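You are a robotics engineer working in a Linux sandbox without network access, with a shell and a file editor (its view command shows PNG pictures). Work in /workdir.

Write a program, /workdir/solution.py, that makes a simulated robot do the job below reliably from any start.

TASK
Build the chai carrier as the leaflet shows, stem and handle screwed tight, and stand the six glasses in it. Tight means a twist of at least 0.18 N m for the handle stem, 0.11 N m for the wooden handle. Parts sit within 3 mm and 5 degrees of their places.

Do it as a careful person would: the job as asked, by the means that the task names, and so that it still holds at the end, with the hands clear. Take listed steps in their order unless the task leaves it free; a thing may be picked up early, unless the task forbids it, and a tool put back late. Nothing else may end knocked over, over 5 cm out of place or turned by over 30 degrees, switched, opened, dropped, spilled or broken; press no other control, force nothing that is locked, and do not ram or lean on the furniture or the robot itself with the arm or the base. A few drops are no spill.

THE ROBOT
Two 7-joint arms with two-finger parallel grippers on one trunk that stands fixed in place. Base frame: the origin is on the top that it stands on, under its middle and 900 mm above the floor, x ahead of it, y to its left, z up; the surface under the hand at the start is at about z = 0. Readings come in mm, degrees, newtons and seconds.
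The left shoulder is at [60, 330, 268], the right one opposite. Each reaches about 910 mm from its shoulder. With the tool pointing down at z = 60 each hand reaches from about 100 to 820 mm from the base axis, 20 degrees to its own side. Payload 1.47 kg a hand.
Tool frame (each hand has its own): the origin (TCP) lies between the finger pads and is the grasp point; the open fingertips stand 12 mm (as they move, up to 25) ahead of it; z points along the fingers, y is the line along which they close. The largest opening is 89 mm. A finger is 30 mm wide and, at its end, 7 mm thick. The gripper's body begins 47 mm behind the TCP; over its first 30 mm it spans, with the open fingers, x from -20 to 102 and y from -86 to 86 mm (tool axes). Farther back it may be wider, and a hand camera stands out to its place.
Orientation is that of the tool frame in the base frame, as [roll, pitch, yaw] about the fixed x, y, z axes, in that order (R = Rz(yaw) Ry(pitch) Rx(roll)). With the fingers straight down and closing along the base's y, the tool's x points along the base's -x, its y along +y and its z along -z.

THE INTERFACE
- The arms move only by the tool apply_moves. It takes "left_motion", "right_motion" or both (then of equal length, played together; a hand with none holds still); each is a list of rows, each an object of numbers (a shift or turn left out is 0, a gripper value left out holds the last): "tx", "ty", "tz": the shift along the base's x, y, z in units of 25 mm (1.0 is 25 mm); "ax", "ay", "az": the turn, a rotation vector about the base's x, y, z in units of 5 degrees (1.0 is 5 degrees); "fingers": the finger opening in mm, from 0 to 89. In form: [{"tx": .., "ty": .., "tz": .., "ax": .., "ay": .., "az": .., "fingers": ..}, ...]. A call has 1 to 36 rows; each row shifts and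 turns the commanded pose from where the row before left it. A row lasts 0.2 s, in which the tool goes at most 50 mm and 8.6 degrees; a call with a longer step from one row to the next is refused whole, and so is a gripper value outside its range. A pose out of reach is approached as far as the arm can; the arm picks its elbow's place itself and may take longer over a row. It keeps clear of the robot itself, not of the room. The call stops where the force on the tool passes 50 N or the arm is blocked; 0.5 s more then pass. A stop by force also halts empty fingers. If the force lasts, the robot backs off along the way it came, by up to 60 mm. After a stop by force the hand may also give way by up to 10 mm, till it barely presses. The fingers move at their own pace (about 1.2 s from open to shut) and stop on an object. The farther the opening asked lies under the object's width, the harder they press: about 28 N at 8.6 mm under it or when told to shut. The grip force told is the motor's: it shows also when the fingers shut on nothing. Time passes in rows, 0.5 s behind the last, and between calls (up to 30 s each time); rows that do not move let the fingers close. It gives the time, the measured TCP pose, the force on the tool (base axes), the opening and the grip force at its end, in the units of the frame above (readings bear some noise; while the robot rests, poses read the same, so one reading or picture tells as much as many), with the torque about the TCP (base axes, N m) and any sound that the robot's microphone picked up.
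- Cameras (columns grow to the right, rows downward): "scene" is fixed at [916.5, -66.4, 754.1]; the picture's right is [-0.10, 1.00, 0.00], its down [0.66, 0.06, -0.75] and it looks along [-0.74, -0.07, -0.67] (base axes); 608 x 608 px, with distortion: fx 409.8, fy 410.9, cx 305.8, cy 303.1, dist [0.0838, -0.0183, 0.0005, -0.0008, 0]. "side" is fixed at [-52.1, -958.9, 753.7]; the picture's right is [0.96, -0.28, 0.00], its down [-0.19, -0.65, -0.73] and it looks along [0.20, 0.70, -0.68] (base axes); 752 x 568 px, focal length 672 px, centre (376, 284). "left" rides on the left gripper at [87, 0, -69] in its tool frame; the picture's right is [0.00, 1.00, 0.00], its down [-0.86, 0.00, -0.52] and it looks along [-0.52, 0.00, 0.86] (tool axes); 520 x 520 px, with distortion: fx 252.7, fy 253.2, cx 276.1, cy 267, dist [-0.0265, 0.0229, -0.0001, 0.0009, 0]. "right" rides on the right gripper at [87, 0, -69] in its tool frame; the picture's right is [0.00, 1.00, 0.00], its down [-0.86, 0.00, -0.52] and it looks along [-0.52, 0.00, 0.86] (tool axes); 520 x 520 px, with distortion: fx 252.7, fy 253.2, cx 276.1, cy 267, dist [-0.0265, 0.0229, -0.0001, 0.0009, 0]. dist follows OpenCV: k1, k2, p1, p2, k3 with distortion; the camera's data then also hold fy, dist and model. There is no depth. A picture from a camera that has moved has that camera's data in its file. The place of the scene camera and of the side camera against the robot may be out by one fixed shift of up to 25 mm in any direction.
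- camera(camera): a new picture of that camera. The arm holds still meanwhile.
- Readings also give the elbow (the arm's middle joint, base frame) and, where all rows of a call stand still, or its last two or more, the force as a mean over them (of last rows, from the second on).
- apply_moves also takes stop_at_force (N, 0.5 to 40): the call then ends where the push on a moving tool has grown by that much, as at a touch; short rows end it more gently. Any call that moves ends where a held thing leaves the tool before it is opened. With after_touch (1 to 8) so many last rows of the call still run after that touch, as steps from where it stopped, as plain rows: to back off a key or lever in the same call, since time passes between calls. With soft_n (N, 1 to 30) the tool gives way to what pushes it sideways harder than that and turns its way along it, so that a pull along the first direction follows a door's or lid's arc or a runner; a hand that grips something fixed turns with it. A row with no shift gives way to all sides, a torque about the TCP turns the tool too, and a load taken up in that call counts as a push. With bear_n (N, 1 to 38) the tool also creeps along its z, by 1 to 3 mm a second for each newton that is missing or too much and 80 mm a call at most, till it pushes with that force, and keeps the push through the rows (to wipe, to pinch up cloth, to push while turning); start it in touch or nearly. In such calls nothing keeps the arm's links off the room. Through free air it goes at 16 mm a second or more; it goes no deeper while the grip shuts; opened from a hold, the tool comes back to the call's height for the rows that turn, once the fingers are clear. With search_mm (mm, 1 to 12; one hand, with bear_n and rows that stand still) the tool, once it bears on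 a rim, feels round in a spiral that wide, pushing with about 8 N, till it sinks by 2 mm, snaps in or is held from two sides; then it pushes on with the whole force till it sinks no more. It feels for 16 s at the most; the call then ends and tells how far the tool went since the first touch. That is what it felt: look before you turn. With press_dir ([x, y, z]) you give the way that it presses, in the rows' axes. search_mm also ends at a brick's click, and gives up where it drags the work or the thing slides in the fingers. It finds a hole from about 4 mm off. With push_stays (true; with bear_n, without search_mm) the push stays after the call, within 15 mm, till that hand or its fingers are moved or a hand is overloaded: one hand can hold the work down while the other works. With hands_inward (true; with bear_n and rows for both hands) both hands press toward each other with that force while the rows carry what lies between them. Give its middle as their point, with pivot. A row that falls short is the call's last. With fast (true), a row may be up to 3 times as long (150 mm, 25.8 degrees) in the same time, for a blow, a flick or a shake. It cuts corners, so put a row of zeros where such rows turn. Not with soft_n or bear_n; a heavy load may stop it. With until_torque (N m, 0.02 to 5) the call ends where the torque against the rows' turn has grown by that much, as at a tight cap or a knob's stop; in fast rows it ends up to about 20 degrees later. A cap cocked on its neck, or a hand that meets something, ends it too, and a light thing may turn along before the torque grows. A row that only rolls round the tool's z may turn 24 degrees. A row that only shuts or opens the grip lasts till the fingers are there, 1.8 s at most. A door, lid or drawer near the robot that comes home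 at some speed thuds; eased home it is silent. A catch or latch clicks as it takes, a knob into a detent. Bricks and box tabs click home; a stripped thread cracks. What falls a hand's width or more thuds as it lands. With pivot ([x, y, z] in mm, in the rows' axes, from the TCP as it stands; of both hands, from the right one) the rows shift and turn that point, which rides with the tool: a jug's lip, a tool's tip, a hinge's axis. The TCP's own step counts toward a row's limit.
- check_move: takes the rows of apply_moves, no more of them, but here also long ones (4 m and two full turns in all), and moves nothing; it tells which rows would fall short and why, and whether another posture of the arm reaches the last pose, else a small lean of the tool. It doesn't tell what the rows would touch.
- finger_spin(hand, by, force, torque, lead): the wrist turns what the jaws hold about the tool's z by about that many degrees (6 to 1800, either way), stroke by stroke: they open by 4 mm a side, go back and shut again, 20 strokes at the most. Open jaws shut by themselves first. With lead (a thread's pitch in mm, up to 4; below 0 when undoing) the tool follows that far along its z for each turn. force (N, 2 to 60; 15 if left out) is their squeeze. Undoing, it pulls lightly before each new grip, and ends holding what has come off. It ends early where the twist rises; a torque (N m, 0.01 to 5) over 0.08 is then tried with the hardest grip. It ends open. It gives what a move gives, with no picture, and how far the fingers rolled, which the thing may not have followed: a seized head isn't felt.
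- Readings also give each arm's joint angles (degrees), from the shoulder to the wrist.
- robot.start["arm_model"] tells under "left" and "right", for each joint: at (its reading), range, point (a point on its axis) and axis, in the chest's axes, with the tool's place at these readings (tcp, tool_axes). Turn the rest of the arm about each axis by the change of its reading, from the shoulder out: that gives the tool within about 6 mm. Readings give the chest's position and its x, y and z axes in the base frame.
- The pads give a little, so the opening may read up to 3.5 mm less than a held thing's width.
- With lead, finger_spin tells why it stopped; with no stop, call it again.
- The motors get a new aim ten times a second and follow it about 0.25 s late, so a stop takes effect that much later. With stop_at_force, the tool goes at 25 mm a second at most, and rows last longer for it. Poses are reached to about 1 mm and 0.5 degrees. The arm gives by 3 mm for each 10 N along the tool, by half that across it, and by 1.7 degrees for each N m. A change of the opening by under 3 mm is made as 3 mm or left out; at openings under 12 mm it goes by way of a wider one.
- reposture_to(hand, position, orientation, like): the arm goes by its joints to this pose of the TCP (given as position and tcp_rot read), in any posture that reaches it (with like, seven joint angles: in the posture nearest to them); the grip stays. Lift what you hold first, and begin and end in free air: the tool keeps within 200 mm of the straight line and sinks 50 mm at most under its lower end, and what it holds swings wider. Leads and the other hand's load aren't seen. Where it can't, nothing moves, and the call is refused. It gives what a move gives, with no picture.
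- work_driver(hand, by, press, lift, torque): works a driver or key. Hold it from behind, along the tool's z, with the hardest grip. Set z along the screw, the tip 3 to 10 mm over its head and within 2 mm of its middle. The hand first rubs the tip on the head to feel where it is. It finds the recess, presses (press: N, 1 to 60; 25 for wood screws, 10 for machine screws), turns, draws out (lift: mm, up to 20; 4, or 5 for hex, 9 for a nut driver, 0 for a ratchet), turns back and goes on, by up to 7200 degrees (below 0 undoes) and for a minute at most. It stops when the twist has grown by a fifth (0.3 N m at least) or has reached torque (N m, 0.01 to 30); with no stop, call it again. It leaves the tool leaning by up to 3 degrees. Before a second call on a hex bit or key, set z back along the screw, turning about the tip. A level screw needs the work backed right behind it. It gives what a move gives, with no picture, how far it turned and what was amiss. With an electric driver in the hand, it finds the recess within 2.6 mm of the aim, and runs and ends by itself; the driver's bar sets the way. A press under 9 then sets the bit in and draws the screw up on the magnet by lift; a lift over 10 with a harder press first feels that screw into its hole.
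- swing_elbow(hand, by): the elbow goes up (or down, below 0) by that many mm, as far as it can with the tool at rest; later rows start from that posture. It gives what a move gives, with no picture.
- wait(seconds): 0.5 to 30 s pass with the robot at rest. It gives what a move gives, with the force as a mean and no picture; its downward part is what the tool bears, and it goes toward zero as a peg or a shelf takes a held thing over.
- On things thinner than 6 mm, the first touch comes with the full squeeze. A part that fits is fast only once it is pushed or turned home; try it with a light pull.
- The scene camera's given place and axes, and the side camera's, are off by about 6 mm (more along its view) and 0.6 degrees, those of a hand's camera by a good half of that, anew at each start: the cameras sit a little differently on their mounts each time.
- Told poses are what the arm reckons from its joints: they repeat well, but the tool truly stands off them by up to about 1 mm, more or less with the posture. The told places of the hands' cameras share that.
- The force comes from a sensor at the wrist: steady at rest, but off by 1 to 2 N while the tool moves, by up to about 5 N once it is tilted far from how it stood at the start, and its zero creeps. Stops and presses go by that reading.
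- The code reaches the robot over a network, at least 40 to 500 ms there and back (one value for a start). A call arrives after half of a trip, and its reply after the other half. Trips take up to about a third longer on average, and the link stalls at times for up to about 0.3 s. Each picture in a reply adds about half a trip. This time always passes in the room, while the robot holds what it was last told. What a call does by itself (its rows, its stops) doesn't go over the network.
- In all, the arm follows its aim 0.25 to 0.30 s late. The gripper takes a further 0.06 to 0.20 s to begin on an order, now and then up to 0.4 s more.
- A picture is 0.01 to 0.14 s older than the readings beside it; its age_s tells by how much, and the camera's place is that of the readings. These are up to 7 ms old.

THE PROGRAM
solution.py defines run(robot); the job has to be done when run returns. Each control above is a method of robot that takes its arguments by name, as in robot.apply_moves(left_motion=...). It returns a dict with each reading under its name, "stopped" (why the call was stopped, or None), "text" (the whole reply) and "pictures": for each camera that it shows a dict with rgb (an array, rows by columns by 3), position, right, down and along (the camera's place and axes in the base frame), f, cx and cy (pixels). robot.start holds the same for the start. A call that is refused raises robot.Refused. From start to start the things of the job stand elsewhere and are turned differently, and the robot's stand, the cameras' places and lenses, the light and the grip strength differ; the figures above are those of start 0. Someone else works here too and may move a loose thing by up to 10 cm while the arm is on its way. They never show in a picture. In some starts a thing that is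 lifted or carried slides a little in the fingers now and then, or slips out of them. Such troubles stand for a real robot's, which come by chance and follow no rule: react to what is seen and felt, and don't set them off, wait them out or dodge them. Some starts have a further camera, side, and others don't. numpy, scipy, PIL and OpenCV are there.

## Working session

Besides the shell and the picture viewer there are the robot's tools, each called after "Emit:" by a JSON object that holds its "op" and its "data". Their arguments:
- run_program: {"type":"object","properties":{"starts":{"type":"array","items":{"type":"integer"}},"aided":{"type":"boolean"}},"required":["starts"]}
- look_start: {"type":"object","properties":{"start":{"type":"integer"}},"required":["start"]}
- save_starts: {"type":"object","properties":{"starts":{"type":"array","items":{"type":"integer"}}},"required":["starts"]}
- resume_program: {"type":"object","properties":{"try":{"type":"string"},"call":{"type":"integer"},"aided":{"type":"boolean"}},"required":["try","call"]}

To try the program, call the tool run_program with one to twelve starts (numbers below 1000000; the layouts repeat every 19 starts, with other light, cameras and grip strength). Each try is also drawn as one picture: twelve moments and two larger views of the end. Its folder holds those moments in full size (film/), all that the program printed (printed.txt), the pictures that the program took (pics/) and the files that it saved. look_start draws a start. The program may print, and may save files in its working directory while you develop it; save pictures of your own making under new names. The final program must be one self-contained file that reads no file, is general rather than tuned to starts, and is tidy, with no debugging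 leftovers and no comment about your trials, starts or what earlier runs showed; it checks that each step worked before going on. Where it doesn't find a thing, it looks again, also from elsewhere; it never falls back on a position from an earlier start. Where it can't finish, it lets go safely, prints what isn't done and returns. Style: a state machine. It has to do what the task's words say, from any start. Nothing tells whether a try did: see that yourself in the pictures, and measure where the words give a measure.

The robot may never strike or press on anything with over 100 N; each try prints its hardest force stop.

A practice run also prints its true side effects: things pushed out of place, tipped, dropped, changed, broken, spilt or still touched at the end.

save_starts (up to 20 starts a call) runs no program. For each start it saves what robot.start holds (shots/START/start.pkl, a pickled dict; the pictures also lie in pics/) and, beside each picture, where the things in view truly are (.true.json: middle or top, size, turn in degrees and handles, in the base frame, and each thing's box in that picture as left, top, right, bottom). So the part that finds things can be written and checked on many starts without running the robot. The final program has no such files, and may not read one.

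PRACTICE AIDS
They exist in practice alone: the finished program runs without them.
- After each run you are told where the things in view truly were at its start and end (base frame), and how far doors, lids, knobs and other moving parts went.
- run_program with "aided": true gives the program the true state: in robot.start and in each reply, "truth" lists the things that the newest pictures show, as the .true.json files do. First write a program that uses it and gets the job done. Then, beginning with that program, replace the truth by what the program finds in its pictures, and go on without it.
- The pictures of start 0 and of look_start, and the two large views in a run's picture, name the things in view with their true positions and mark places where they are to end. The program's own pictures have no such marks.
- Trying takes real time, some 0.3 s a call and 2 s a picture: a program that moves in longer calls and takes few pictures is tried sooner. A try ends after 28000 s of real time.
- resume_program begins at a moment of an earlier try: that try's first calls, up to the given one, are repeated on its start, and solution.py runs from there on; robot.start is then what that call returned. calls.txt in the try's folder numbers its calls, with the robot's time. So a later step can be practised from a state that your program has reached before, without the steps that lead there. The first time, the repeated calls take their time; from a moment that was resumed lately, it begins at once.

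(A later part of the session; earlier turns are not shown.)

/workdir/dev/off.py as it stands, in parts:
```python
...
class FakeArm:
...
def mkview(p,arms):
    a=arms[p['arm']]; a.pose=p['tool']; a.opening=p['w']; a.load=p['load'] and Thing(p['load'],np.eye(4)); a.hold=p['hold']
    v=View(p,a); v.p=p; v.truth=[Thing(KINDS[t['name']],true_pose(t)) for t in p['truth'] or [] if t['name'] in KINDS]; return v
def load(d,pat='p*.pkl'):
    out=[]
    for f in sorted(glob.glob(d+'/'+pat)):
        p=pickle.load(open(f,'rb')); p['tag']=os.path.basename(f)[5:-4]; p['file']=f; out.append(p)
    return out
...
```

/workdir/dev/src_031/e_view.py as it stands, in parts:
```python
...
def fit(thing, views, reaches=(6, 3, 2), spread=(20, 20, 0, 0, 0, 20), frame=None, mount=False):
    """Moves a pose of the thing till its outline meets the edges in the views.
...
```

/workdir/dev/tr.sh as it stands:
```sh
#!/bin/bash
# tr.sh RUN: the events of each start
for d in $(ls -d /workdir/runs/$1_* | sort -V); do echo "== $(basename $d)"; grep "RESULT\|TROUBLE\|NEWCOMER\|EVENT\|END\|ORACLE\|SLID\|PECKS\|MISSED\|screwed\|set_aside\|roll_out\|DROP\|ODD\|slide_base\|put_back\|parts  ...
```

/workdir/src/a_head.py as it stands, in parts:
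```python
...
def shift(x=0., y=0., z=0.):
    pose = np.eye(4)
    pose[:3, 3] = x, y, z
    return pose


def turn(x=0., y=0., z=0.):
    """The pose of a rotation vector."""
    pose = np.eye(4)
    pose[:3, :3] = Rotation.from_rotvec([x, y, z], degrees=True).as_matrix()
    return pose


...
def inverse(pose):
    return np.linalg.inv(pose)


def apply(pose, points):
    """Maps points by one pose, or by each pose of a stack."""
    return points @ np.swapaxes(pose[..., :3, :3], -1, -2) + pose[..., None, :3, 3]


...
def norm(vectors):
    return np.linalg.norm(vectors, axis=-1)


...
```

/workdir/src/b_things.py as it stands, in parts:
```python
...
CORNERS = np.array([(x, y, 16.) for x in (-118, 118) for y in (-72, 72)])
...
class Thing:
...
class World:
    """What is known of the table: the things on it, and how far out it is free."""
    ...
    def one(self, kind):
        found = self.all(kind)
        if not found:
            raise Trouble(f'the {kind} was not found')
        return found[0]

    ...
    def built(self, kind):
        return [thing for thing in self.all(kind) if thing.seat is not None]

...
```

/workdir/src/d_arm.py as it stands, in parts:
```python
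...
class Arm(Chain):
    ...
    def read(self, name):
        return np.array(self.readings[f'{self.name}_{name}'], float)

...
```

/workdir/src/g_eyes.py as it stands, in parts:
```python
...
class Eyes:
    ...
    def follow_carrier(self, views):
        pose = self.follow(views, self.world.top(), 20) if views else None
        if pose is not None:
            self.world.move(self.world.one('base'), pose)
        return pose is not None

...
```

```bash
cd /workdir && dev/tr.sh 035 170
```

```text
== 035_start191
  76.0 slide_base [218.6 -35.3   0. ]
 117.3 set_aside stem[111. 146.  13.]
 291.7   PECKS [-0.9  0.8]
 387.4   lowered -5.2 SLID [-0.1  0.2] F [-0.2 -0.9  0.7]
 387.4 TROUBLE in insert : the rack finds nothing beneath it
 387.4 put_back right
 614.2   screwed stem turned 1459 yaw -128 -> -147 T [0.07, 0.05, 0.28] z 130.0
 848.4 set_aside handle[ 429. -354.   32.]
 922.6   lowered 2.8 SLID [-0.4 -0. ] F [ 0.  -0.5 -0.2]
 933.3   PECKS [-1.   0.7]
1023.7   screwed handle turned 1436 yaw 82 -> 86 T [0.11, 0.02, 0.16] z 173.0
1074.3 END troubles 1 real 1623 cpu 46
   refusals: 0
== 035_start192
  71.9 set_aside glass[ 363. -279.   42.] 
 109.2 slide_base [ 308.  -238.9    0. ]
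 131.0 set_aside stem[150.  40.  13.]
 260.2   PECKS [-0.8  0.8]
 422.6   PECKS [0.2 1.2]
 496.6   screwed stem turned 1459 yaw 112 -> 93 T [0.03, -0.03, 0.25] z 130.7
 611.5   lowered 23.2 SLID [-0.3  0.9] F [-1.1  0.1 -0.8]
 667.5   EVENT apply_moves stopped in row 4 (right hand): the held thing left the tool; the commanded pose is now the measured one [] [215.  152.5 200.6]
 667.5 TROUBLE in stand_glass : stopped in row 4 (right hand): the held thing left the tool; the commanded pose is now the measured one
 713.5 set_aside glass[135. 178.  24.]
 758.5 set_aside glass[215.  45.  24.]
 784.9   lowered 2.7 SLID [-0.   0.1] F [ 0.6 -1.3  2.1]
 873.9   PECKS [-0.4  1.1]
 962.7   screwed handle turned 1437 yaw -98 -> -95 T [-0.01, -0.09, 0.15] z 169.8
1007.7 END troubles 1 real 1502 cpu 40
   refusals: 0
== 035_start193
  64.8 set_aside stem[115. -67.  13.]
 112.2 set_aside stem[110. -90.  13.]
 132.7   EVENT apply_moves stopped in row 5 (left hand): the held thing left the tool; the commanded pose is now the measured one [] [ 141.6 -105.    50. ]
 132.7 TROUBLE in set_aside : stopped in row 5 (left hand): the held thing left the tool; the commanded pose is now the measured one
 173.6 set_aside stem[112. -87.  13.]
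 274.1   PECKS [-0.8  0.8]
 300.4   lowered 4.6 SLID [0.5 0.3] F [0.1 0.4 0.3]
 367.8   PECKS [-2.3 -0.6]
 411.2   lowered 6.8 SLID [ 0.2 -1. ] F [-0.3  0.2 -0.2]
 443.3   PECKS [-1.  -0.6]
 558.0   screwed stem turned 1458 yaw 82 -> 64 T [-0.04, 0.04, 0.26] z 133.2
 722.1   lowered 15.5 SLID [-0.3  0.6] F [-0.2 -0.3 -0.4]
 725.5 set_aside handle[ 429. -351.   32.]
 748.8   EVENT apply_moves stopped in row 6 (right hand): the held thing left the tool; the commanded pose is now the measured one ['heard: thud'] [ 428.2 -350.6  228.3]
 748.8 TROUBLE in set_aside : stopped in row 6 (right hand): the held thing left the tool; the commanded pose is now the measured one
 787.6 set_aside handle[ 363. -426.   11.]
 787.6 roll_out handle[ 363. -426.   11.]
 793.6   picture 66 roll_out
 805.3 set_aside handle[ 380. -455.   11.]
 832.1   lowered 3.0 SLID [0.6 0.7] F [ 0.1  0.6 -0.2]
 836.0 set_aside handle[302. 234.  11.]
 862.9   EVENT reposture_to stopped (left hand): the held thing left the tool; the commanded pose is now the measured one ['heard: thud'] [280.3 263.1 214.2]
 862.9 TROUBLE in set_aside : stopped (left hand): the held thing left the tool; the commanded pose is now the measured one
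 897.8 set_aside handle[ 86. 247.  11.]
 897.8 roll_out handle[ 86. 247.  11.]
 897.8 TROUBLE in roll_out : no finger reaches the handle
 939.8 set_aside handle[ 86. 247.  11.]
 939.8 roll_out handle[ 86. 247.  11.]
 939.8 TROUBLE in roll_out : no finger reaches the handle
 939.8 END troubles 5 real 1313 cpu 64
   refusals: 0
== 035_start195
  68.1 set_aside stem[242. 224.  13.]
 115.0 set_aside stem[350. 105.  13.]
 306.5   PECKS [-1.1  0.4]
 443.6   screwed stem turned 1447 yaw 37 -> 30 T [-0.05, 0.01, 0.28] z 130.7
 632.4 set_aside handle[ 430. -353.   32.]
 785.6   screwed handle turned 1432 yaw -98 -> -90 T [-0.05, -0.04, 0.16] z 168.8
 831.9 END troubles 0 real 1295 cpu 40
   refusals: 0
== 035_start199
  68.8 slide_base [ 294.9 -250.1    0. ]
 106.9 set_aside stem[ 214. -112.   13.]
 227.8   PECKS [-1.2  0.2]
 301.8   PECKS [-0.8 -0.9]
 333.8   lowered 5.3 SLID [0.4 0.2] F [-0.1 -0.1  0.2]
 369.8   lowered 2.8 SLID [ 0.7 -0.1] F [0.2 0.  0.4]
 447.6   screwed stem turned 1454 yaw -173 -> 173 T [0.03, 0.01, 0.25] z 133.8
 471.3 TROUBLE in grasp : the hand is stopped on its way down to the glass
 684.7   lowered 16.2 SLID [-0.7  0.3] F [-0.3  0.4  0.3]
 781.8   PECKS [-2.4 -0.5]
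 875.2   screwed handle turned 1587 yaw 82 -> -65 T [-0.03, 0.05, 0.2] z 170.9
 919.7 END troubles 1 real 1464 cpu 38
   refusals: 0
== 035_start200
  57.6 slide_base [ 294.1 -216.2    0. ]
  83.4 set_aside stem[174. 214.  13.]
 245.6   PECKS [-0.9  2.2]
 269.3   EVENT apply_moves stopped in row 4 (right hand): the held thing left the tool; the commanded pose is now the measured one [] [ 378.4 -551.6  179.3]
 269.3 TROUBLE in fit_part : stopped in row 4 (right hand): the held thing left the tool; the commanded pose is now the measured one
 406.9   PECKS [-1.1 -0.6]
 472.6   screwed stem turned 1447 yaw 127 -> 120 T [0.08, -0.01, 0.28] z 131.9
 710.9   PECKS [-0.3  1.2]
 792.6   screwed handle turned 1438 yaw -98 -> -96 T [0.08, 0.03, 0.19] z 168.8
 834.0 END troubles 1 real 1321 cpu 39
   refusals: 0
== 035_start202
  66.5 set_aside stem[ 148. -225.   13.]
 106.1 set_aside stem[410. -90.  13.]
 204.1   PECKS [-1.2  0.3]
 251.9   PECKS [ 1.2 -0.3]
 345.5   PECKS None
 411.2   PECKS None
 476.7   PECKS None
 478.6 TROUBLE in insert : the pillar does not go in
 478.6 put_back right
 534.2   PECKS [-2.2 -1.1]
 671.6   PECKS [1.2 0.3]
 768.0   PECKS [-1.1  0.5]
 843.5   screwed stem turned 1455 yaw 127 -> 112 T [0.05, 0.11, 0.3] z 131.5
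 920.0 TROUBLE in grasp : the fingers have no proper grip on the glass
1155.9   PECKS [0.4 2.4]
1245.5   screwed handle turned 1432 yaw -98 -> -90 T [0.01, 0.03, 0.18] z 169.5
1293.9 END troubles 2 real 2021 cpu 46
   refusals: 0
== 035_start203
  65.2 slide_base [210.1 -90.    0. ]
 104.1 set_aside stem[394. -51.  13.]
 192.0   PECKS [-0.  -1.2]
 373.1   PECKS [-0.5 -1.1]
 444.1   screwed stem turned 1452 yaw 142 -> 130 T [-0.05, -0.05, 0.32] z 131.0
 759.3   screwed handle turned 1433 yaw -98 -> -91 T [-0.07, -0.05, 0.14] z 168.1
 805.3 END troubles 0 real 1270 cpu 34
   refusals: 0
== 035_start204
  61.5 set_aside stem[114. -84.  13.]
 107.8 set_aside stem[305.  90.  13.]
 275.5   PECKS [-0.9 -0.8]
 407.6   screwed stem turned 1450 yaw 142 -> 132 T [-0.01, 0.0, 0.27] z 132.3
 698.0   screwed handle turned 1434 yaw -98 -> -92 T [-0.03, -0.01, 0.15] z 168.6
 739.5 END troubles 0 real 1163 cpu 38
   refusals: 0
== 035_start205
  66.0 set_aside stem[400. 315.  13.]
 105.5   lowered 2.5 SLID [0.  0.1] F [0.5 0.3 0.7]
 213.6   PECKS [-1.1 -0.5]
 258.7   PECKS [-0.1  1.2]
 340.5   PECKS [-0.9 -0.8]
 411.2   screwed stem turned 1461 yaw -173 -> 166 T [0.07, 0.1, 0.29] z 130.4
 434.2   lowered 16.4 SLID [0.2 0.2] F [ 1.3 -0.1  0.2]
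 455.7 TROUBLE in grasp : the fingers have no proper grip on the glass
 741.7   PECKS None
 796.8   PECKS None
 852.3   PECKS None
 853.9 TROUBLE in insert : the handle does not go in
 853.9 put_back right
 982.1   PECKS None
1036.8   PECKS None
1091.7   PECKS None
1093.3 TROUBLE in insert : the handle does not go in
1093.3 put_back right
1220.3   PECKS None
1262.0   PECKS [-2.4  0. ]
1344.2   screwed handle turned 1434 yaw -98 -> -92 T [0.0, -0.02, 0.19] z 168.4
1381.0 TROUBLE in verify : the glass does not show in its seat
1461.4 END troubles 4 real 2566 cpu 47
   refusals: 0
== 035_start207
  59.6 slide_base [ 303.1 -232.5    0. ]
  86.1 set_aside stem[126. -84.  13.]
 190.9   PECKS [-0.6  1. ]
 229.5   PECKS [-0.6 -1.1]
 409.2   screwed stem turned 1450 yaw 22 -> 12 T [-0.05, 0.04, 0.27] z 130.0
 625.5   PECKS [-0.5  1.1]
 708.6   screwed handle turned 1439 yaw -98 -> -97 T [-0.14, -0.02, 0.18] z 170.1
 749.0 END troubles 0 real 1185 cpu 29
   refusals: 0
== 035_start208
  60.2 set_aside stem[261. 190.  13.]
  87.5 TROUBLE in grasp : the fingers have no proper grip on the glass
 126.2 set_aside stem[261. 190.  13.]
 158.3 set_aside stem[261. 190.  13.]
 184.2 set_aside stem[261. 190.  13.]
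 214.5 set_aside stem[261. 190.  13.]
 255.9 set_aside stem[245.  75.  13.]
 273.3   EVENT apply_moves stopped in row 4 (left hand): the held thing left the tool; the commanded pose is now the measured one [] [264.7  49.  155.6]
 273.3 TROUBLE in set_aside : stopped in row 4 (left hand): the held thing left the tool; the commanded pose is now the measured one
 311.1 set_aside stem[248.  71.  13.]
 463.6   PECKS [0.2 1.2]
 508.0   PECKS [-0.7  1. ]
 616.3   PECKS None
 628.8 TROUBLE in enter : the arm fell short
 628.8 put_back right
 640.3   lowered 2.8 SLID [-0.3  0.1] F [ 0.  -0.7 -0.1]
 720.1   PECKS [0.7 1. ]
 799.6   screwed stem turned 1622 yaw 67 -> -115 T [0.07, 0.02, 0.27] z 136.7
 894.2   EVENT apply_moves stopped in row 5 (right hand): the held thing left the tool; the commanded pose is now the measured one [] [370.2 220.  219.4]
 894.2 TROUBLE in stand_glass : stopped in row 5 (right hand): the held thing left the tool; the commanded pose is now the measured one
1005.5 set_aside glass[318. 278.  24.]
1097.5   EVENT apply_moves stopped in row 4 (right hand): the held thing left the tool; the commanded pose is now the measured one [] [ 430.8 -451.9  168.1]
1097.5 TROUBLE in start_thread : stopped in row 4 (right hand): the held thing left the tool; the commanded pose is now the measured one
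1106.8 END troubles 5 real 1585 cpu 73
   refusals: 0
```

```bash
cd /workdir && awk '$1>690 && $1<1470' runs/035_start205/log.txt | cut -c1-190 | head -90
```

```text
 692.9   lowered -0.4  [-0.3 -0. ] F [ 0.4 -0.3  0. ]
 741.7   PECKS None
 748.2   lowered -1.0  [0.4 0.1] F [0.9 0.4 0.2]
 796.8   PECKS None
 803.2   lowered -0.6  [-0.7 -0.5] F [ 0.5 -0.1  0.2]
 852.3   PECKS None
 853.9 TROUBLE in insert : the handle does not go in
 853.9 recover
 853.9 put_back right
 858.4   picture 59 carry
 865.3   lowered -0.0  [0.1 0.1] F [ 0.6  0.  -0.1]
 869.7 survey
 888.1   follow deck[ 260. -118.   31.] moved [-1.2  2.9]  score 0.69 seen 1.00
 905.6   follow deck[ 258. -115.   31.] moved [ 0.3 -1.8]  score 0.62 seen 1.00
 905.6   parts True base[ 259. -116.   39.] rack[ 259. -116.   59.]* stem[ 259. -116.  107.]* pillar[ 201. -242.   36.]* pillar[316.   9.  36.]* pillar[173.  -8.  36.]* pillar[ 344. -225.   
 905.6 start_thread
 905.6 grasp handle[ 433. -459.   32.] plan(48,right,g0)
 916.5   picture 66 grasp
 916.5   follow handle[ 433. -459.   32.] moved [0.5 1.4] true-est [-2.5  1.6  0. ] yaw 1.0 est 90.6 tilt 0 score 0.70 seen 1.00
 922.5   grasped w 23.9 hold [-0.2  0.  30.3] F [ 0.7  0.5 -0.1] q [-21.    6.1   2.1 144.4  -0.8  29.6 161.3]
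 928.1   picture 67 carry
 928.1   follow deck[ 259. -116.   31.] moved [ 1.3 -0.3]  score 0.56 seen 0.79
 933.5   lowered -0.1  [ 0.  -0.1] F [ 0.7 -0.2  0.2]
 982.1   PECKS None
 988.5   lowered -0.2  [0.7 0.3] F [ 0.2 -0.9  0.3]
1036.8   PECKS None
1043.2   lowered -0.5  [-0.4  0.1] F [ 0.1 -0.5  0.2]
1091.7   PECKS None
1093.3 TROUBLE in insert : the handle does not go in
1093.3 recover
1093.3 put_back right
1097.1   picture 68 carry
1103.3   lowered 0.2  [0.5 0.2] F [ 0.5 -0.2  0.1]
1107.9 survey
1125.5   follow deck[ 260. -117.   31.] moved [-0.9  3. ]  score 0.70 seen 1.00
1143.7   follow deck[ 259. -114.   31.] moved [ 0.5 -2.1]  score 0.61 seen 1.00
1143.7   parts True base[ 260. -116.   39.] rack[ 260. -116.   59.]* stem[ 260. -116.  107.]* pillar[ 202. -242.   36.]* pillar[317.  10.  36.]* pillar[174.  -7.  36.]* pillar[ 345. -224.   
1143.7 start_thread
1143.7 grasp handle[ 433. -462.   32.] plan(46,right,g0)
1154.5   picture 75 grasp
1154.5   follow handle[ 433. -462.   32.] moved [-0.4  1.3] true-est [-0.9  1.3  0. ] yaw 3.0 est 92.8 tilt 0 score 0.74 seen 1.00
1160.5   grasped w 23.9 hold [ 0.2  0.  31. ] F [0.1 0.5 0.1] q [-22.2   6.    2.9 144.5  -0.8  29.5 158.8]
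1166.5   picture 76 carry
1166.5   follow deck[ 260. -116.   31.] moved [ 1.6 -0.2]  score 0.56 seen 0.79
1172.0   lowered -0.3  [0.1 0.2] F [-0.1 -1.1  0.1]
1220.3   PECKS None
1226.8   lowered -0.7  [ 0.6 -0.2] F [-0.3 -1.1  0.2]
1262.0   PECKS [-2.4  0. ]
1262.0   inserted off [-2.4  0. ] F [-0.9  2.  -0.4] T [0.14, 0.01, 0.01]
1264.5 screw_tight
1344.2   screwed handle turned 1434 yaw -98 -> -92 T [0.0, -0.02, 0.19] z 168.4
1347.0 verify
1381.0   follow deck[ 261. -116.   31.] moved [-0.6 -0.9]  score 0.61 seen 1.00
1381.0   shows glass[ 304. -112.   58.] True score 0.46 [-1.8 -1.4  0. ] true-est [-3.2 -0.4  0.5] yaw -25.0 est -8.1 tilt 0
1381.0   shows glass[ 226. -200.   58.] False score 0.36 [0.7 2.3 0. ] true-est [-0.2  3.7  0.5] yaw 153.0 est 141.9 tilt 0
1381.0 TROUBLE in verify : the glass does not show in its seat
1381.0 recover
1381.0 survey
1399.0   follow deck[ 260. -117.   31.] moved [-0.3  2. ]  score 0.62 seen 1.00
1418.5   follow deck[ 260. -115.   31.] moved [ 0.3 -1.8]  score 0.54 seen 1.00
1418.5   shows glass[ 226. -199.   58.] True score 0.36 [0.8 2.2 0. ] true-est [-0.2  3.4  0.5] yaw 153.0 est 96.9 tilt 0
1418.5   parts True base[ 260. -117.   39.] rack[ 260. -117.   59.]* stem[ 260. -117.  107.]* pillar[ 203. -243.   36.]* pillar[318.   9.  36.]* pillar[175.  -8.  36.]* pillar[ 346. -225.   
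1418.5 verify
1455.0   follow deck[ 260. -117.   31.] moved [ 0.1 -0.1]  score 0.61 seen 1.00
1455.0   shows glass[ 304. -111.   58.] True score 0.46 [-1.7 -1.5  0. ] true-est [-3.2 -0.5  0.5] yaw -25.0 est -8.1 tilt 0
1455.0   shows glass[295. -34.  58.] True score 0.46 [1.6 0.6 0. ] true-est [0.2 1.1 0.5] yaw 105.0 est -128.1 tilt 0
1455.0   shows glass[ 314. -189.   58.] True score 0.40 [ 1.  -1.2  0. ] true-est [-0.7 -0.1  0.5] yaw -64.0 est 126.9 tilt 0
1455.0   shows glass[207. -45.  58.] True score 0.48 [ 1.7 -0.6  0. ] true-est [ 0.6 -0.3  0.5] yaw 117.0 est -53.1 tilt 0
1455.0   shows glass[ 217. -122.   58.] True score 0.48 [0.7 2.4 0. ] true-est [-0.9  3.1  0.5] yaw 145.0 est 171.9 tilt 0
1455.0   shows glass[ 226. -200.   58.] True score 0.39 [0.6 2.2 0. ] true-est [-0.3  3.6  0.5] yaw 153.0 est 96.9 tilt 0
1461.4 END troubles 4 real 2566 cpu 47
```

```bash
cd /workdir && awk '$1>255 && $1<680' runs/035_start202/log.txt | cut -c1-190 | head -70
```

```text
 257.1   picture 21 confirm
 257.1   follow base[ 273. -202.   39.] moved [-0.3 -0.3] true-est [ 0.5  2.1 -0. ] yaw -90.0 est 89.6 tilt 0 score 0.65 seen 0.79
 257.1   shows pillar[345. -85.  36.] True score 0.45 [0.7 0.1 0. ] true-est [-0.4  1.6 -0. ] yaw 150.0 est 164.6 tilt 0
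 257.1 fit_part
 257.1 grasp pillar[ 429. -462.   36.] plan(28,right,g0)
 263.4   picture 22 grasp
 263.4   follow pillar[ 429. -462.   36.] moved [ 0.6 -0.2] true-est [-1.   2.4  0. ] yaw 90.0 est 26.1 tilt 0 score 0.62 seen 1.00
 271.1   grasped w 14.1 hold [-0.3  0.  49. ] F [ 0.6 -0.1  0. ] q [-18.8   4.5  -1.  144.7   0.4  30.8  43.8]
 280.2   picture 23 carry
 280.2   follow base[ 273. -202.   39.] moved [ 0.6 -0.1] true-est [-0.1  2.1 -0. ] yaw -90.0 est 89.6 tilt 0 score 0.74 seen 0.95
 287.6   lowered -0.3  [0.1 0.1] F [ 0.7 -0.1  0.8]
 345.5   PECKS None
 353.0   lowered -0.6  [-0.4  0.1] F [ 0.8 -0.1  0.5]
 411.2   PECKS None
 418.6   lowered -0.5  [0.5 0.3] F [ 0.6 -0.5  0.2]
 476.7   PECKS None
 478.6 TROUBLE in insert : the pillar does not go in
 478.6 recover
 478.6 put_back right
 486.8   picture 24 carry
 494.8   lowered -0.5  [ 0.8 -0.3] F [ 0.4 -0.2  1. ]
 534.2   PECKS [-2.2 -1.1]
 534.2   inserted off [-2.2 -1.1] F [ 0.4 -0.8 -0.2] T [0.02, 0.05, 0.02]
 543.3 survey
 562.7   follow base[ 273. -202.   39.] moved [0.1 3. ] true-est [-0.2  0.1 -0. ] yaw -91.0 est 89.4 tilt 0 score 0.56 seen 1.00
 583.7   follow base[ 273. -199.   39.] moved [-0.  -1.5] true-est [-0.2  1.5 -0. ] yaw -91.0 est 89.3 tilt 0 score 0.62 seen 1.00
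 583.7   parts True base[ 273. -201.   39.] pillar[ 344. -319.   36.]* pillar[347. -83.  36.]* rack[ 267. -526.   23.] handle[ 429. -555.   32.] stem[213.   1.  45.] pillar[ 430. -502.   36.
 583.7 fit_part
 583.7 grasp pillar[ 430. -462.   36.] plan(30,right,g0)
 594.1   picture 31 grasp
 594.1   follow pillar[ 430. -462.   36.] moved [-0.3  1.7] true-est [-0.   0.2  0. ] yaw 25.0 est -17.7 tilt 0 score 0.60 seen 1.00
 601.0   grasped w 14.1 hold [ 0.3  0.  48.8] F [0.7 0.  0.4] q [ -18.2    4.3   -1.2  144.8    0.7   30.9 -137.5]
 608.6   picture 32 carry
 608.6   follow base[ 273. -201.   39.] moved [ 0.3 -0.9] true-est [-0.4  2.4 -0. ] yaw -91.0 est 89.4 tilt 0 score 0.69 seen 0.89
 615.7   lowered 0.2  [0.4 0.2] F [ 0.6 -0.3  1. ]
 619.9   inserted off [0. 0.] F [-1.   1.7  2.7] T [0.07, 0.14, 0.02]
 625.4   picture 33 confirm
 625.4   follow base[ 273. -201.   39.] moved [ 0.6 -0.5] true-est [-1.   1.9 -0. ] yaw -91.0 est 89.4 tilt 0 score 0.68 seen 0.89
 625.4   shows pillar[203. -83.  36.] True score 0.44 [-0.1  0.1 -0. ] true-est [-0.3  2.1 -0. ] yaw 102.0 est 14.4 tilt 0
 625.4 fit_part
 625.4 grasp pillar[ 430. -502.   36.] plan(68,right,g30)
 635.8   picture 34 grasp
 635.8   follow pillar[ 430. -502.   36.] moved [-0.5  0.1] true-est [0.6 2.  0. ] yaw 90.0 est 0.8 tilt 0 score 0.62 seen 1.00
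 642.8   grasped w 14.1 hold [24.5  0.  42.3] F [ 1.6 -1.7  0.2] q [-38.2  11.2   1.2 137.1  43.6  45.4  47.2]
 648.8   picture 35 carry
 648.8   follow base[ 274. -202.   39.] moved [0.2 0.7] true-est [-1.2  1.2 -0. ] yaw -91.0 est 89.2 tilt 0 score 0.77 seen 0.25
 655.8   lowered 0.6  [0.6 0.4] F [-1.1  1.2 -0.2]
 671.6   PECKS [1.2 0.3]
 671.6   inserted off [1.2 0.3] F [-1.1  3.3  1.9] T [-0.07, -0.05, 0.12]
 677.3   picture 36 confirm
 677.3   follow base[ 274. -201.   39.] moved [ 0.2 -0.5] true-est [-1.4  1.7 -0. ] yaw -91.0 est 89.3 tilt 0 score 0.74 seen 0.25
 677.3   shows pillar[ 201. -319.   36.] True score 0.37 [ 1.2  0.1 -0. ] true-est [-0.9  0.8 -0. ] yaw -136.0 est -165.7 tilt 0
 677.3 fit_part
```

```bash
cd /workdir; cat dev/off.py
```

```text
# offline harness: loads the source parts and makes views from saved pictures
import glob,pickle,time,sys,os
exec(''.join(open(f).read() for f in sorted(glob.glob('/workdir/src/*.py'))))
np.set_printoptions(precision=1,suppress=True,linewidth=190)
KINDS={'carrier base':'base','glass rack':'rack','brass pillar':'pillar','chai glass':'glass','handle stem':'stem','wooden handle':'handle'}
HALF={'base':39,'rack':3,'pillar':30,'glass':42.5,'handle':16,'stem':45}
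def true_pose(t):
    k=KINDS[t['name']]; c=np.array(t['centre'],float)
    if t['tilt']>60 and k in('stem','pillar','glass'): return lying(k,c,t['yaw'])
    if k=='handle': return shift(*c)@turn(z=t['yaw']+90)@shift(z=-16)
    return shift(*c)@turn(z=t['yaw'])@shift(z=-HALF[k])
class FakeArm:
    def __init__(s,n): s.name=n; s.mount=np.eye(4); s.load=None
def mkview(p,arms):
    a=arms[p['arm']]; a.pose=p['tool']; a.opening=p['w']; a.load=p['load'] and Thing(p['load'],np.eye(4)); a.hold=p['hold']
    v=View(p,a); v.p=p; v.truth=[Thing(KINDS[t['name']],true_pose(t)) for t in p['truth'] or [] if t['name'] in KINDS]; return v
def load(d,pat='p*.pkl'):
    out=[]
    for f in sorted(glob.glob(d+'/'+pat)):
        p=pickle.load(open(f,'rb')); p['tag']=os.path.basename(f)[5:-4]; p['file']=f; out.append(p)
    return out
def draw(v,things,img=None,s=2,held=False,col=(255,0,255)):
    im=cv2.resize(v.p['rgb'] if img is None else np.dstack([(img*255).astype(np.uint8)]*3),None,fx=s,fy=s,interpolation=cv2.INTER_CUBIC)
    for t in things:
        for q in v.edges(t,0,held)[1]:
            x,y=np.round((q+.5)*s-.5).astype(int); im[y:y+1+(s>2),x:x+1+(s>2)]=col
    return im
def save(ims,n=3,f='/tmp/m.png'):
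    ims=list(ims)
    while len(ims)%n: ims.append(np.zeros_like(ims[0]))
    cv2.imwrite(f,np.vstack([np.hstack(ims[i:i+n]) for i in range(0,len(ims),n)])[:,:,::-1])
class Stub: pass
def rebuild(f,start=None):
    """World, arms and planner as they were at a logged picture."""
    p=pickle.load(open(glob.glob('/workdir/runs/'+f+'*.pkl')[0],'rb')); w=World()
    for k,pose,seat in p['world']:
        t=Thing(k,pose); t.seat=seat; t.tight=True; w.things.append(t)
    w.edge=max(t.place[0] for t in w.all('board'))+25
    return (w,)+stubs(w)+(p,)
def stubs(w,s=0):
    r=Stub(); r.start=pickle.load(open(f'/workdir/shots/{s}/start.pkl','rb')); rd=dict(r.start)
    arms=[Arm(r,n,rd,w) for n in('right','left')]; arms[0].other,arms[1].other=arms[1],arms[0]
    for a in arms: rd[a.name+'_joint angles']=a.PARK
    return arms,Planner(w,arms)
```

```bash
cd /workdir && cat > /tmp/held.py <<'E'
import pickle,glob,sys,numpy as np
np.set_printoptions(precision=1,suppress=True,linewidth=200)
K={'carrier base':'base','glass rack':'rack','brass pillar':'pillar','chai glass':'glass','handle stem':'stem','wooden handle':'handle'}
MID={'pillar':30,'handle':16,'stem':45,'glass':42.5,'rack':3}
for run in sys.argv[1:]:
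  print(run)
  for f in sorted(glob.glob(f'runs/{run}/p*_carry.pkl')):
    d=pickle.load(open(f,'rb'))
    if d['load'] not in('pillar','handle','stem'): continue
    P=d['tool']@d['hold']; c=P[:3,3]+MID[d['load']]*P[:3,2]
    ts=[t for t in d['truth'] if K.get(t['name'])==d['load']]
    if not ts: continue
    t=min(ts,key=lambda t:np.linalg.norm(t['centre']-c))
    b=[t for t in d['truth'] if t['name']=='carrier base']; B=[p for k,p,s in d['world'] if k=='base'][0]
    print(f[-14:],d['arm'],d['load'],'tool',d['tool'][:3,3],'yaw %.0f'%np.degrees(np.arctan2(-d['tool'][1,0],-d['tool'][0,0])),'true-est',t['centre']-c,'tool axes',(t['centre']-c)@d['tool'][:3,:3],'tilt',t['tilt'],'base',b and (np.array(b[0]['centre'])[:2]-B[:2,3]), 'mount',d['mount'][:3,3])
E
python /tmp/held.py 035_start202 035_start205 035_start208 035_start199
```

```text
035_start202
p013_carry.pkl right stem tool [419.4 -75.3 200.1] yaw -120 true-est [0.3 2.3 0.5] tool axes [ 1.6 -0.9 -1.5] tilt 91 base [-0.3  1.6] mount [-2.2  0.7  2.4]
p015_carry.pkl left stem tool [223.9 -16.5 200.2] yaw 120 true-est [-0.6  0.5 -0.8] tool axes [0.1 0.3 1.1] tilt 1 base [-0.3  1.6] mount [ 1.7 -2.2 -5.6]
p017_carry.pkl right pillar tool [ 345.7 -319.5  179.6] yaw 165 true-est [-1.9  0.5  0.2] tool axes [-1.9 -0.  -0.2] tilt 0 base [-0.3  1.6] mount [-2.2  0.7  2.4]
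p020_carry.pkl right pillar tool [346.3 -84.  179.6] yaw 164 true-est [-2.4  1.1 -0.3] tool axes [-2.6 -0.4  0.3] tilt 0 base [0.  1.1] mount [-2.2  0.7  2.4]
p023_carry.pkl right pillar tool [201.2 -83.3 180. ] yaw -135 true-est [-1.  -1.4  0. ] tool axes [-1.7  0.3  0. ] tilt 0 base [0.5 2.1] mount [-2.2  0.7  2.4]
p024_carry.pkl right pillar tool [ 429.6 -462.8  179.7] yaw 56 true-est [2.2 2.5 0.9] tool axes [-3.3 -0.4 -0.9] tilt 5 base [-0.1  3.1] mount [-2.2  0.7  2.4]
p032_carry.pkl right pillar tool [202.2 -81.9 180.2] yaw 14 true-est [ 1.1  0.9 -0.4] tool axes [-1.3  0.6  0.4] tilt 0 base [-0.2  1.5] mount [-2.2  0.7  2.4]
p035_carry.pkl right pillar tool [ 201.1 -319.4  180.7] yaw -166 true-est [-2.2  0.4 -1.8] tool axes [-0.9 -0.9  2.6] tilt 0 base [-1.   1.9] mount [-2.2  0.7  2.4]
p042_carry.pkl right stem tool [ 273.7 -202.2  200.4] yaw -144 true-est [ 1.3  1.3 -0.3] tool axes [ 1.8 -0.3  0.3] tilt 1 base [-0.7  2.5] mount [-2.2  0.7  2.4]
p069_carry.pkl right handle tool [ 272.  -204.   230.1] yaw 81 true-est [ 1.  -0.9 -0.3] tool axes [ 0.7 -1.1  0.3] tilt 0 base [0.3 2.2] mount [-2.2  0.7  2.4]
035_start205
p013_carry.pkl left stem tool [154.1  71.5 200.3] yaw 90 true-est [-1.3  0.6 -2.9] tool axes [1.6 1.3 2.5] tilt 1 base [-1.5  2.2] mount [0.  3.1 7.2]
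p015_carry.pkl right pillar tool [ 342.  -224.2  179.8] yaw 142 true-est [-0.9  1.2  0.2] tool axes [-1.4 -0.4 -0.2] tilt 0 base [-1.5  2.2] mount [-3.3 -1.6 -1.1]
p018_carry.pkl right pillar tool [313.6  12.7 179.7] yaw 172 true-est [-1.5 -0.7  1. ] tool axes [-1.4  0.9 -1. ] tilt 0 base [-1.5 -0.2] mount [-3.3 -1.6 -1.1]
p021_carry.pkl right pillar tool [168.3  -6.8 179.7] yaw 142 true-est [-0.4  0.9 -0.7] tool axes [-0.8 -0.5  0.7] tilt 1 base [ 0.  -0.1] mount [-3.3 -1.6 -1.1]
p024_carry.pkl right pillar tool [ 200.4 -239.4  180.4] yaw -142 true-est [-0.5  0.4  0.7] tool axes [-0.4 -0.6 -0.6] tilt 0 base [-2.2 -0.6] mount [-3.3 -1.6 -1.1]
p031_carry.pkl right stem tool [ 255.6 -116.5  199.5] yaw -76 true-est [-0.5  3.1 -0.8] tool axes [3.2 0.3 0.8] tilt 0 base [-0.4  0.7] mount [-3.3 -1.6 -1.1]
p058_carry.pkl right handle tool [ 256.8 -118.3  229.4] yaw 89 true-est [ 0.2 -1.2  0.6] tool axes [ 1.2 -0.2 -0.6] tilt 0 base [-1.3  1.8] mount [-3.3 -1.6 -1.1]
p059_carry.pkl right handle tool [ 432.1 -454.   229.4] yaw -1 true-est [-1.6 -1.   1.6] tool axes [ 1.6 -1.1 -1.6] tilt 2 base [-2.6  1.6] mount [-3.3 -1.6 -1.1]
p067_carry.pkl right handle tool [ 258.5 -116.3  230.3] yaw 89 true-est [ 0.5 -0.9 -0. ] tool axes [ 0.9 -0.6  0. ] tilt 1 base [-1.7  0.5] mount [-3.3 -1.6 -1.1]
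p068_carry.pkl right handle tool [ 433.1 -458.2  230.3] yaw 1 true-est [-1.3 -0.8  0.2] tool axes [ 1.3 -0.8 -0.2] tilt 2 base [-2.   1.8] mount [-3.3 -1.6 -1.1]
p076_carry.pkl right handle tool [ 258.6 -115.6  230.4] yaw 89 true-est [ 0.4 -0.2  0.6] tool axes [ 0.2 -0.4 -0.6] tilt 0 base [-1.6  0.9] mount [-3.3 -1.6 -1.1]
035_start208
p026_carry.pkl left stem tool [238.1  86.7 199.9] yaw 120 true-est [ 0.2 -0.1  0. ] tool axes [ 0.2 -0.1 -0. ] tilt 91 base [-0.1  0.1] mount [ 1.4  3.1 -1.6]
p035_carry.pkl left stem tool [268.4  44.3 199.4] yaw 120 true-est [ 0.7 -0.  -1.7] tool axes [ 1.4 -0.6  0.9] tilt 3 base [-0.2  0.1] mount [ 1.4  3.1 -1.6]
p037_carry.pkl right pillar tool [ 357.4 -210.3  179.9] yaw -101 true-est [ 0.6  0.2 -0.9] tool axes [0.3 0.6 0.9] tilt 1 base [-0.2  0.1] mount [ 1.1  0.6 -2.7]
p040_carry.pkl right pillar tool [385.3 -69.3 180. ] yaw -86 true-est [ 0.8 -0.   0.4] tool axes [-0.1  0.8 -0.4] tilt 0 base [-1.1  0.7] mount [ 1.1  0.6 -2.7]
p043_carry.pkl right pillar tool [152.9 -24.9 180.1] yaw -101 true-est [ 0.1 -0.7 -0.9] tool axes [-0.6  0.2  0.9] tilt 0 base [-0.5  1.5] mount [ 1.1  0.6 -2.7]
p046_carry.pkl right pillar tool [ 126.8 -167.   179.7] yaw -116 true-est [ 0.3 -0.7  0.4] tool axes [-0.6  0.6 -0.2] tilt 0 base [-1.5  1.5] mount [ 1.1  0.6 -2.7]
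p053_carry.pkl right stem tool [ 256.7 -119.7  200.6] yaw -139 true-est [0.3 0.5 0.6] tool axes [ 0.6 -0.2 -0.6] tilt 1 base [-0.8  1.2] mount [ 1.1  0.6 -2.7]
p054_carry.pkl right stem tool [260.   59.5 200.2] yaw -120 true-est [-1.  -1.6 -1.1] tool axes [-1.9 -0.   1.1] tilt 9 base [-1.2  2. ] mount [ 1.1  0.6 -2.7]
p062_carry.pkl right stem tool [ 257.2 -117.2  199.6] yaw -124 true-est [ 0.3  0.9 -0.2] tool axes [ 0.9 -0.2  0.2] tilt 1 base [-0.4  0.6] mount [ 1.1  0.6 -2.7]
035_start199
p014_carry.pkl left stem tool [282.2 192.2 200.6] yaw -99 true-est [ 1.  -0.7 -0.4] tool axes [-0.4 -1.2  0.1] tilt 0 base [-0.9 -1.9] mount [ 1.   3.3 -3.9]
p016_carry.pkl right pillar tool [ 382.8 -143.5  180.4] yaw 139 true-est [ 0.  -0.4  0.9] tool axes [ 0.3  0.3 -0.9] tilt 0 base [-0.9 -1.9] mount [-1.4 -1.8  3.5]
p019_carry.pkl right pillar tool [ 430.2 -279.2  179.6] yaw 50 true-est [ 0.8  0.  -0.6] tool axes [-0.5 -0.6  0.6] tilt 0 base [-0.9 -0.5] mount [-1.4 -1.8  3.5]
p022_carry.pkl right pillar tool [ 207.9 -357.5  179.3] yaw 170 true-est [ 1.  -0.5 -0.4] tool axes [ 1.2  0.3 -0.2] tilt 0 base [-0.7 -1.4] mount [-1.4 -1.8  3.5]
p025_carry.pkl right pillar tool [ 159.2 -222.3  180. ] yaw -130 true-est [ 1.4  0.9 -0.2] tool axes [ 1.5  0.4 -0.6] tilt 0 base [-1.5 -1.6] mount [-1.4 -1.8  3.5]
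p032_carry.pkl right stem tool [ 295.1 -250.8  200.4] yaw -153 true-est [ 0.2 -0.1  0.6] tool axes [ 0.1  0.2 -0.6] tilt 1 base [-0.8 -0.5] mount [-1.4 -1.8  3.5]
p059_carry.pkl right handle tool [ 297.  -248.8  229.6] yaw -168 true-est [ 1.9 -0.3 -0.2] tool axes [1.8 0.6 0.2] tilt 0 base [-2.3 -1.4] mount [-1.4 -1.8  3.5]
```

```bash
cd /workdir && cat > dev/gl.py <<'E'
# gl.py RUNGLOB: how far the glasses end from their pads
import pickle,glob,sys,numpy as np
np.set_printoptions(precision=1,suppress=True,linewidth=200)
P=np.array([(x,y) for x in(0,-78,78) for y in(-44,44)]); C=np.array([(x,y) for x in(-118,118) for y in(-72,72)]+[(0,0)])
al=[]
for run in sorted(sum([glob.glob('runs/'+g) for g in sys.argv[1:]],[])):
    last={}
    for f in sorted(glob.glob(run+'/p*.pkl'))[::-1]:
        d=pickle.load(open(f,'rb')); T=d['truth'] or []
        g=[t for t in T if t['name']=='chai glass' and t['centre'][2]>55 and t['centre'][2]<62]
        b=[t for t in T if t['name']=='carrier base']; p=[t for t in T if t['name']=='brass pillar']
        if len(g)==6 and b: break
    else: continue
    a=np.radians(b[0]['yaw']); c=np.array(b[0]['centre'][:2],float)
    def loc(ts,a,c): return (np.array([t['centre'][:2] for t in ts])-c)@np.array([[np.cos(a),-np.sin(a)],[np.sin(a),np.cos(a)]])
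    L=loc(p+b,a,c); N=C[np.linalg.norm(L[:,None]-C,axis=2).argmin(1)]
    m=(L-N).mean(0); a+=np.cross(N,L-N-m).sum()/max(1,(N**2).sum()); m=(loc(p+b,a,c)-N).mean(0)
    L=loc(g,a,c)-m; e=L-P[np.linalg.norm(L[:,None]-P,axis=2).argmin(1)]; n=np.linalg.norm(e,axis=1); al+=list(n)
    print(run[5:],np.sort(n),'tilts',[t['tilt'] for t in g])
al=np.array(al); print(len(al),np.percentile(al,[50,90,99]),(al>2.5).sum(),(al>3).sum())
E
python dev/gl.py '035_*' '03[01]_*' '02[6-9]_*' 2>&1 | grep -v Warn | tail -50; python -c "
import pickle,glob
d=pickle.load(open(sorted(glob.glob('/workdir/runs/035_start205/p*.pkl'))[-3],'rb'))
for t in d['truth']: print({k:v for k,v in t.items() if k!='box'})
" | cut -c1-260 | head -8
```

```text
  m=(L-N).mean(0); a+=np.cross(N,L-N-m).sum()/max(1,(N**2).sum()); m=(loc(p+b,a,c)-N).mean(0)
026_start100 [0.5 0.7 1.3 1.3 1.4 1.5] tilts [0, 0, 0, 0, 0, 0]
026_start101 [0.7 0.9 1.  1.3 1.7 2.7] tilts [0, 0, 0, 0, 0, 0]
026_start102 [0.7 1.  1.  2.  2.1 2.3] tilts [0, 0, 0, 0, 0, 0]
026_start103 [0.4 0.6 0.7 1.1 1.2 1.8] tilts [0, 0, 0, 0, 0, 0]
026_start104 [0.8 0.9 1.2 1.4 1.4 1.7] tilts [0, 0, 0, 0, 0, 0]
026_start105 [1.2 1.2 1.3 1.4 1.6 1.9] tilts [0, 0, 0, 0, 0, 0]
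026_start106 [0.3 0.7 0.8 1.5 1.6 2.6] tilts [0, 0, 0, 0, 0, 0]
026_start95 [1.1 1.9 2.  2.6 3.  3.5] tilts [0, 0, 0, 0, 0, 0]
026_start97 [0.8 1.  1.3 1.5 1.6 2.1] tilts [0, 0, 0, 0, 0, 0]
026_start99 [0.1 1.  1.1 1.4 1.5 2.3] tilts [0, 0, 0, 0, 0, 0]
030_start107 [0.8 1.  2.  2.6 2.6 2.9] tilts [0, 0, 0, 0, 0, 0]
031_start108 [1.1 1.2 1.4 1.5 1.6 2.3] tilts [0, 0, 0, 0, 0, 0]
031_start109 [0.5 0.5 0.7 0.8 1.1 1.4] tilts [0, 0, 0, 0, 0, 0]
031_start110 [0.9 0.9 1.4 1.4 1.5 1.8] tilts [0, 0, 0, 0, 0, 0]
031_start111 [0.5 0.6 0.7 1.4 1.7 2.1] tilts [0, 0, 0, 0, 0, 0]
031_start113 [1.  1.  1.1 1.4 1.8 2.3] tilts [0, 0, 0, 0, 0, 0]
031_start117 [0.4 0.6 1.1 1.2 2.  2.4] tilts [0, 0, 0, 0, 0, 0]
031_start122 [0.7 0.8 0.8 1.5 1.6 1.6] tilts [0, 0, 0, 0, 0, 0]
031_start134 [0.3 1.  1.4 1.5 1.6 2. ] tilts [0, 0, 0, 0, 0, 0]
035_start191 [0.6 0.6 0.8 1.7 2.  2.5] tilts [0, 0, 0, 0, 0, 0]
035_start192 [0.6 1.4 1.4 1.9 2.1 3. ] tilts [0, 0, 0, 0, 0, 0]
035_start193 [0.7 0.9 1.  1.1 1.7 3.3] tilts [0, 0, 0, 0, 0, 0]
035_start195 [0.5 0.9 1.  1.1 1.6 2.3] tilts [0, 0, 0, 0, 0, 0]
035_start199 [0.7 0.8 1.1 1.2 1.6 2.1] tilts [0, 0, 0, 0, 0, 0]
035_start200 [0.8 1.2 1.7 1.7 2.  2.7] tilts [0, 0, 0, 0, 0, 0]
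035_start202 [0.8 1.  2.1 2.9 2.9 3.1] tilts [0, 0, 0, 0, 0, 0]
035_start203 [0.4 0.4 0.7 1.2 1.6 2.1] tilts [0, 0, 0, 0, 0, 0]
035_start204 [0.2 0.6 0.8 1.2 1.5 1.6] tilts [0, 0, 0, 0, 0, 0]
035_start205 [1.9 2.  2.1 2.1 2.9 2.9] tilts [0, 0, 0, 0, 0, 0]
035_start207 [1.1 1.6 1.6 1.7 2.  2.4] tilts [0, 0, 0, 0, 0, 0]
035_start208 [0.7 1.3 1.6 2.2 2.2 2.4] tilts [0, 0, 0, 0, 0, 0]
186 [1.4 2.4 3.1] 17 5
{'name': 'carrier base', 'centre': [259.0, -116.0, 39.0], 'size': [260.0, 168.0, 78.0], 'yaw': -83.0, 'tilt': 0, 'foot_top_z': [0.0, 78.0]}
{'name': 'glass rack', 'centre': [259.0, -116.0, 59.0], 'size': [260.0, 168.0, 6.0], 'yaw': 97.0, 'tilt': 0, 'foot_top_z': [56.0, 62.0]}
{'name': 'brass pillar', 'centre': [344.0, -224.0, 36.0], 'size': [14.0, 14.0, 60.0], 'yaw': 111.0, 'tilt': 0, 'foot_top_z': [6.0, 66.0]}
{'name': 'brass pillar', 'centre': [316.0, 10.0, 36.0], 'size': [14.0, 14.0, 60.0], 'yaw': 149.0, 'tilt': 0, 'foot_top_z': [6.0, 66.0]}
{'name': 'brass pillar', 'centre': [173.0, -7.0, 36.0], 'size': [14.0, 14.0, 60.0], 'yaw': 174.0, 'tilt': 0, 'foot_top_z': [6.0, 66.0]}
{'name': 'brass pillar', 'centre': [201.0, -241.0, 36.0], 'size': [14.0, 14.0, 60.0], 'yaw': -89.0, 'tilt': 0, 'foot_top_z': [6.0, 66.0]}
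{'name': 'chai glass', 'centre': [295.0, -33.0, 59.0], 'size': [58.0, 57.0, 85.0], 'yaw': 105.0, 'tilt': 0, 'foot_top_z': [16.0, 101.0]}
{'name': 'chai glass', 'centre': [208.0, -45.0, 59.0], 'size': [58.0, 57.0, 85.0], 'yaw': 117.0, 'tilt': 0, 'foot_top_z': [16.0, 101.0]}
```

```bash
cd /workdir && export OMP_NUM_THREADS=1 OPENBLAS_NUM_THREADS=1 && cat > dev/gl2.py <<'E'
# gl2.py RUNGLOB: seen against true offsets of glasses in the confirm pictures
exec(open('/workdir/dev/off.py').read())
import warnings; warnings.simplefilter('ignore')
C=np.r_[CORNERS[:,:2],np.zeros((1,2))]
def true_base(T,est):
    b=[t for t in T if t['name']=='carrier base']; p=[t for t in T if t['name'] in('brass pillar','handle stem','glass rack')]
    if not b: return None
    B=shift(*b[0]['centre'][:2])@turn(z=b[0]['yaw'])
    if B[:,0]@est[:,0]<0: B=B@turn(z=180)
    for _ in range(2):
        L=apply(inverse(B),np.array([t['centre'] for t in p+b],float))[:,:2]; N=C[norm(L[:,None]-C).argmin(1)]; ok=norm(L-N)<5; L,N=L[ok],N[ok]
        m=(L-N).mean(0); N0=N-N.mean(0); a=np.cross(N0,L-N-m).sum()/((N0**2).sum()+5000)
        B=B@shift(*m)@turn(z=np.degrees(a))
    return B
def cases(pats):
  for run in sorted(sum([glob.glob('/workdir/runs/'+g) for g in pats],[])):
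    ps=load(run)
    for i,p in enumerate(ps):
        if p['tag']!='confirm' or not p['truth'] or ps[i-1]['load']!='glass': continue
        arms={p['arm']:FakeArm(p['arm'])}; arms[p['arm']].mount=p['mount']; w=World()
        for k,pose,seat in p['world']:
            t=Thing(k,pose); t.seat=seat; w.things.append(t)
        v=mkview(p,arms); g=min(w.built('glass'),key=lambda g:norm((g.place-p['tool'][:3,3]-p['tool'][:3,2]*0)[:2]))
        g=min(w.built('glass'),key=lambda g:norm((g.place-(ps[i-1]['tool']@ps[i-1]['hold'])[:3,3])[:2]))
        B=true_base(p['truth'],w.one('base').pose); tg=[t for t in v.truth if t.kind=='glass' and norm(t.place-g.place)<10]
        if B is None or not tg: continue
        yield run[14:]+'/'+p['file'][-16:-12],w,v,g,(tg[0].place-(B@g.seat)[:3,3])[:2],ps[i-1]
if __name__=='__main__':
  R=[]
  for name,w,v,g,true,before in cases(sys.argv[1:]):
    e=Eyes(None,w,None); e.follow_carrier([v]); b=Thing('brim',g.pose); pose,score,_=fit(b,[v],(3,2,2),(2,2,0,0,0,4))
    est=(pose-b.pose)[:2,3]; X=v.p['tool'][:2,:2]; X=X/norm(X.T)
    R.append(np.r_[true@X,est@X,score])
  R=np.array(R); print(len(R),'true mean',R[:,:2].mean(0),'sd',R[:,:2].std(0).round(2),'est mean',R[:,2:4].mean(0),'sd',R[:,2:4].std(0).round(2))
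  D=R[:,2:4]-R[:,:2]; np.set_printoptions(precision=2); print('diff mean',D.mean(0),'sd',D.std(0),'corr',np.corrcoef(R[:,0],R[:,2])[0,1],np.corrcoef(R[:,1],R[:,3])[0,1],'max',norm(D).max())
E
python dev/gl2.py '035_*' '031_*' '030_*'
```

```text
131 true mean [0.6 0.2] sd [1.  1.1] est mean [-0.   0.3] sd [0.9 1. ]
diff mean [-0.66  0.08] sd [0.6  0.66] corr 0.8091054490920828 0.8174471041651116 max 3.328375001352167
```

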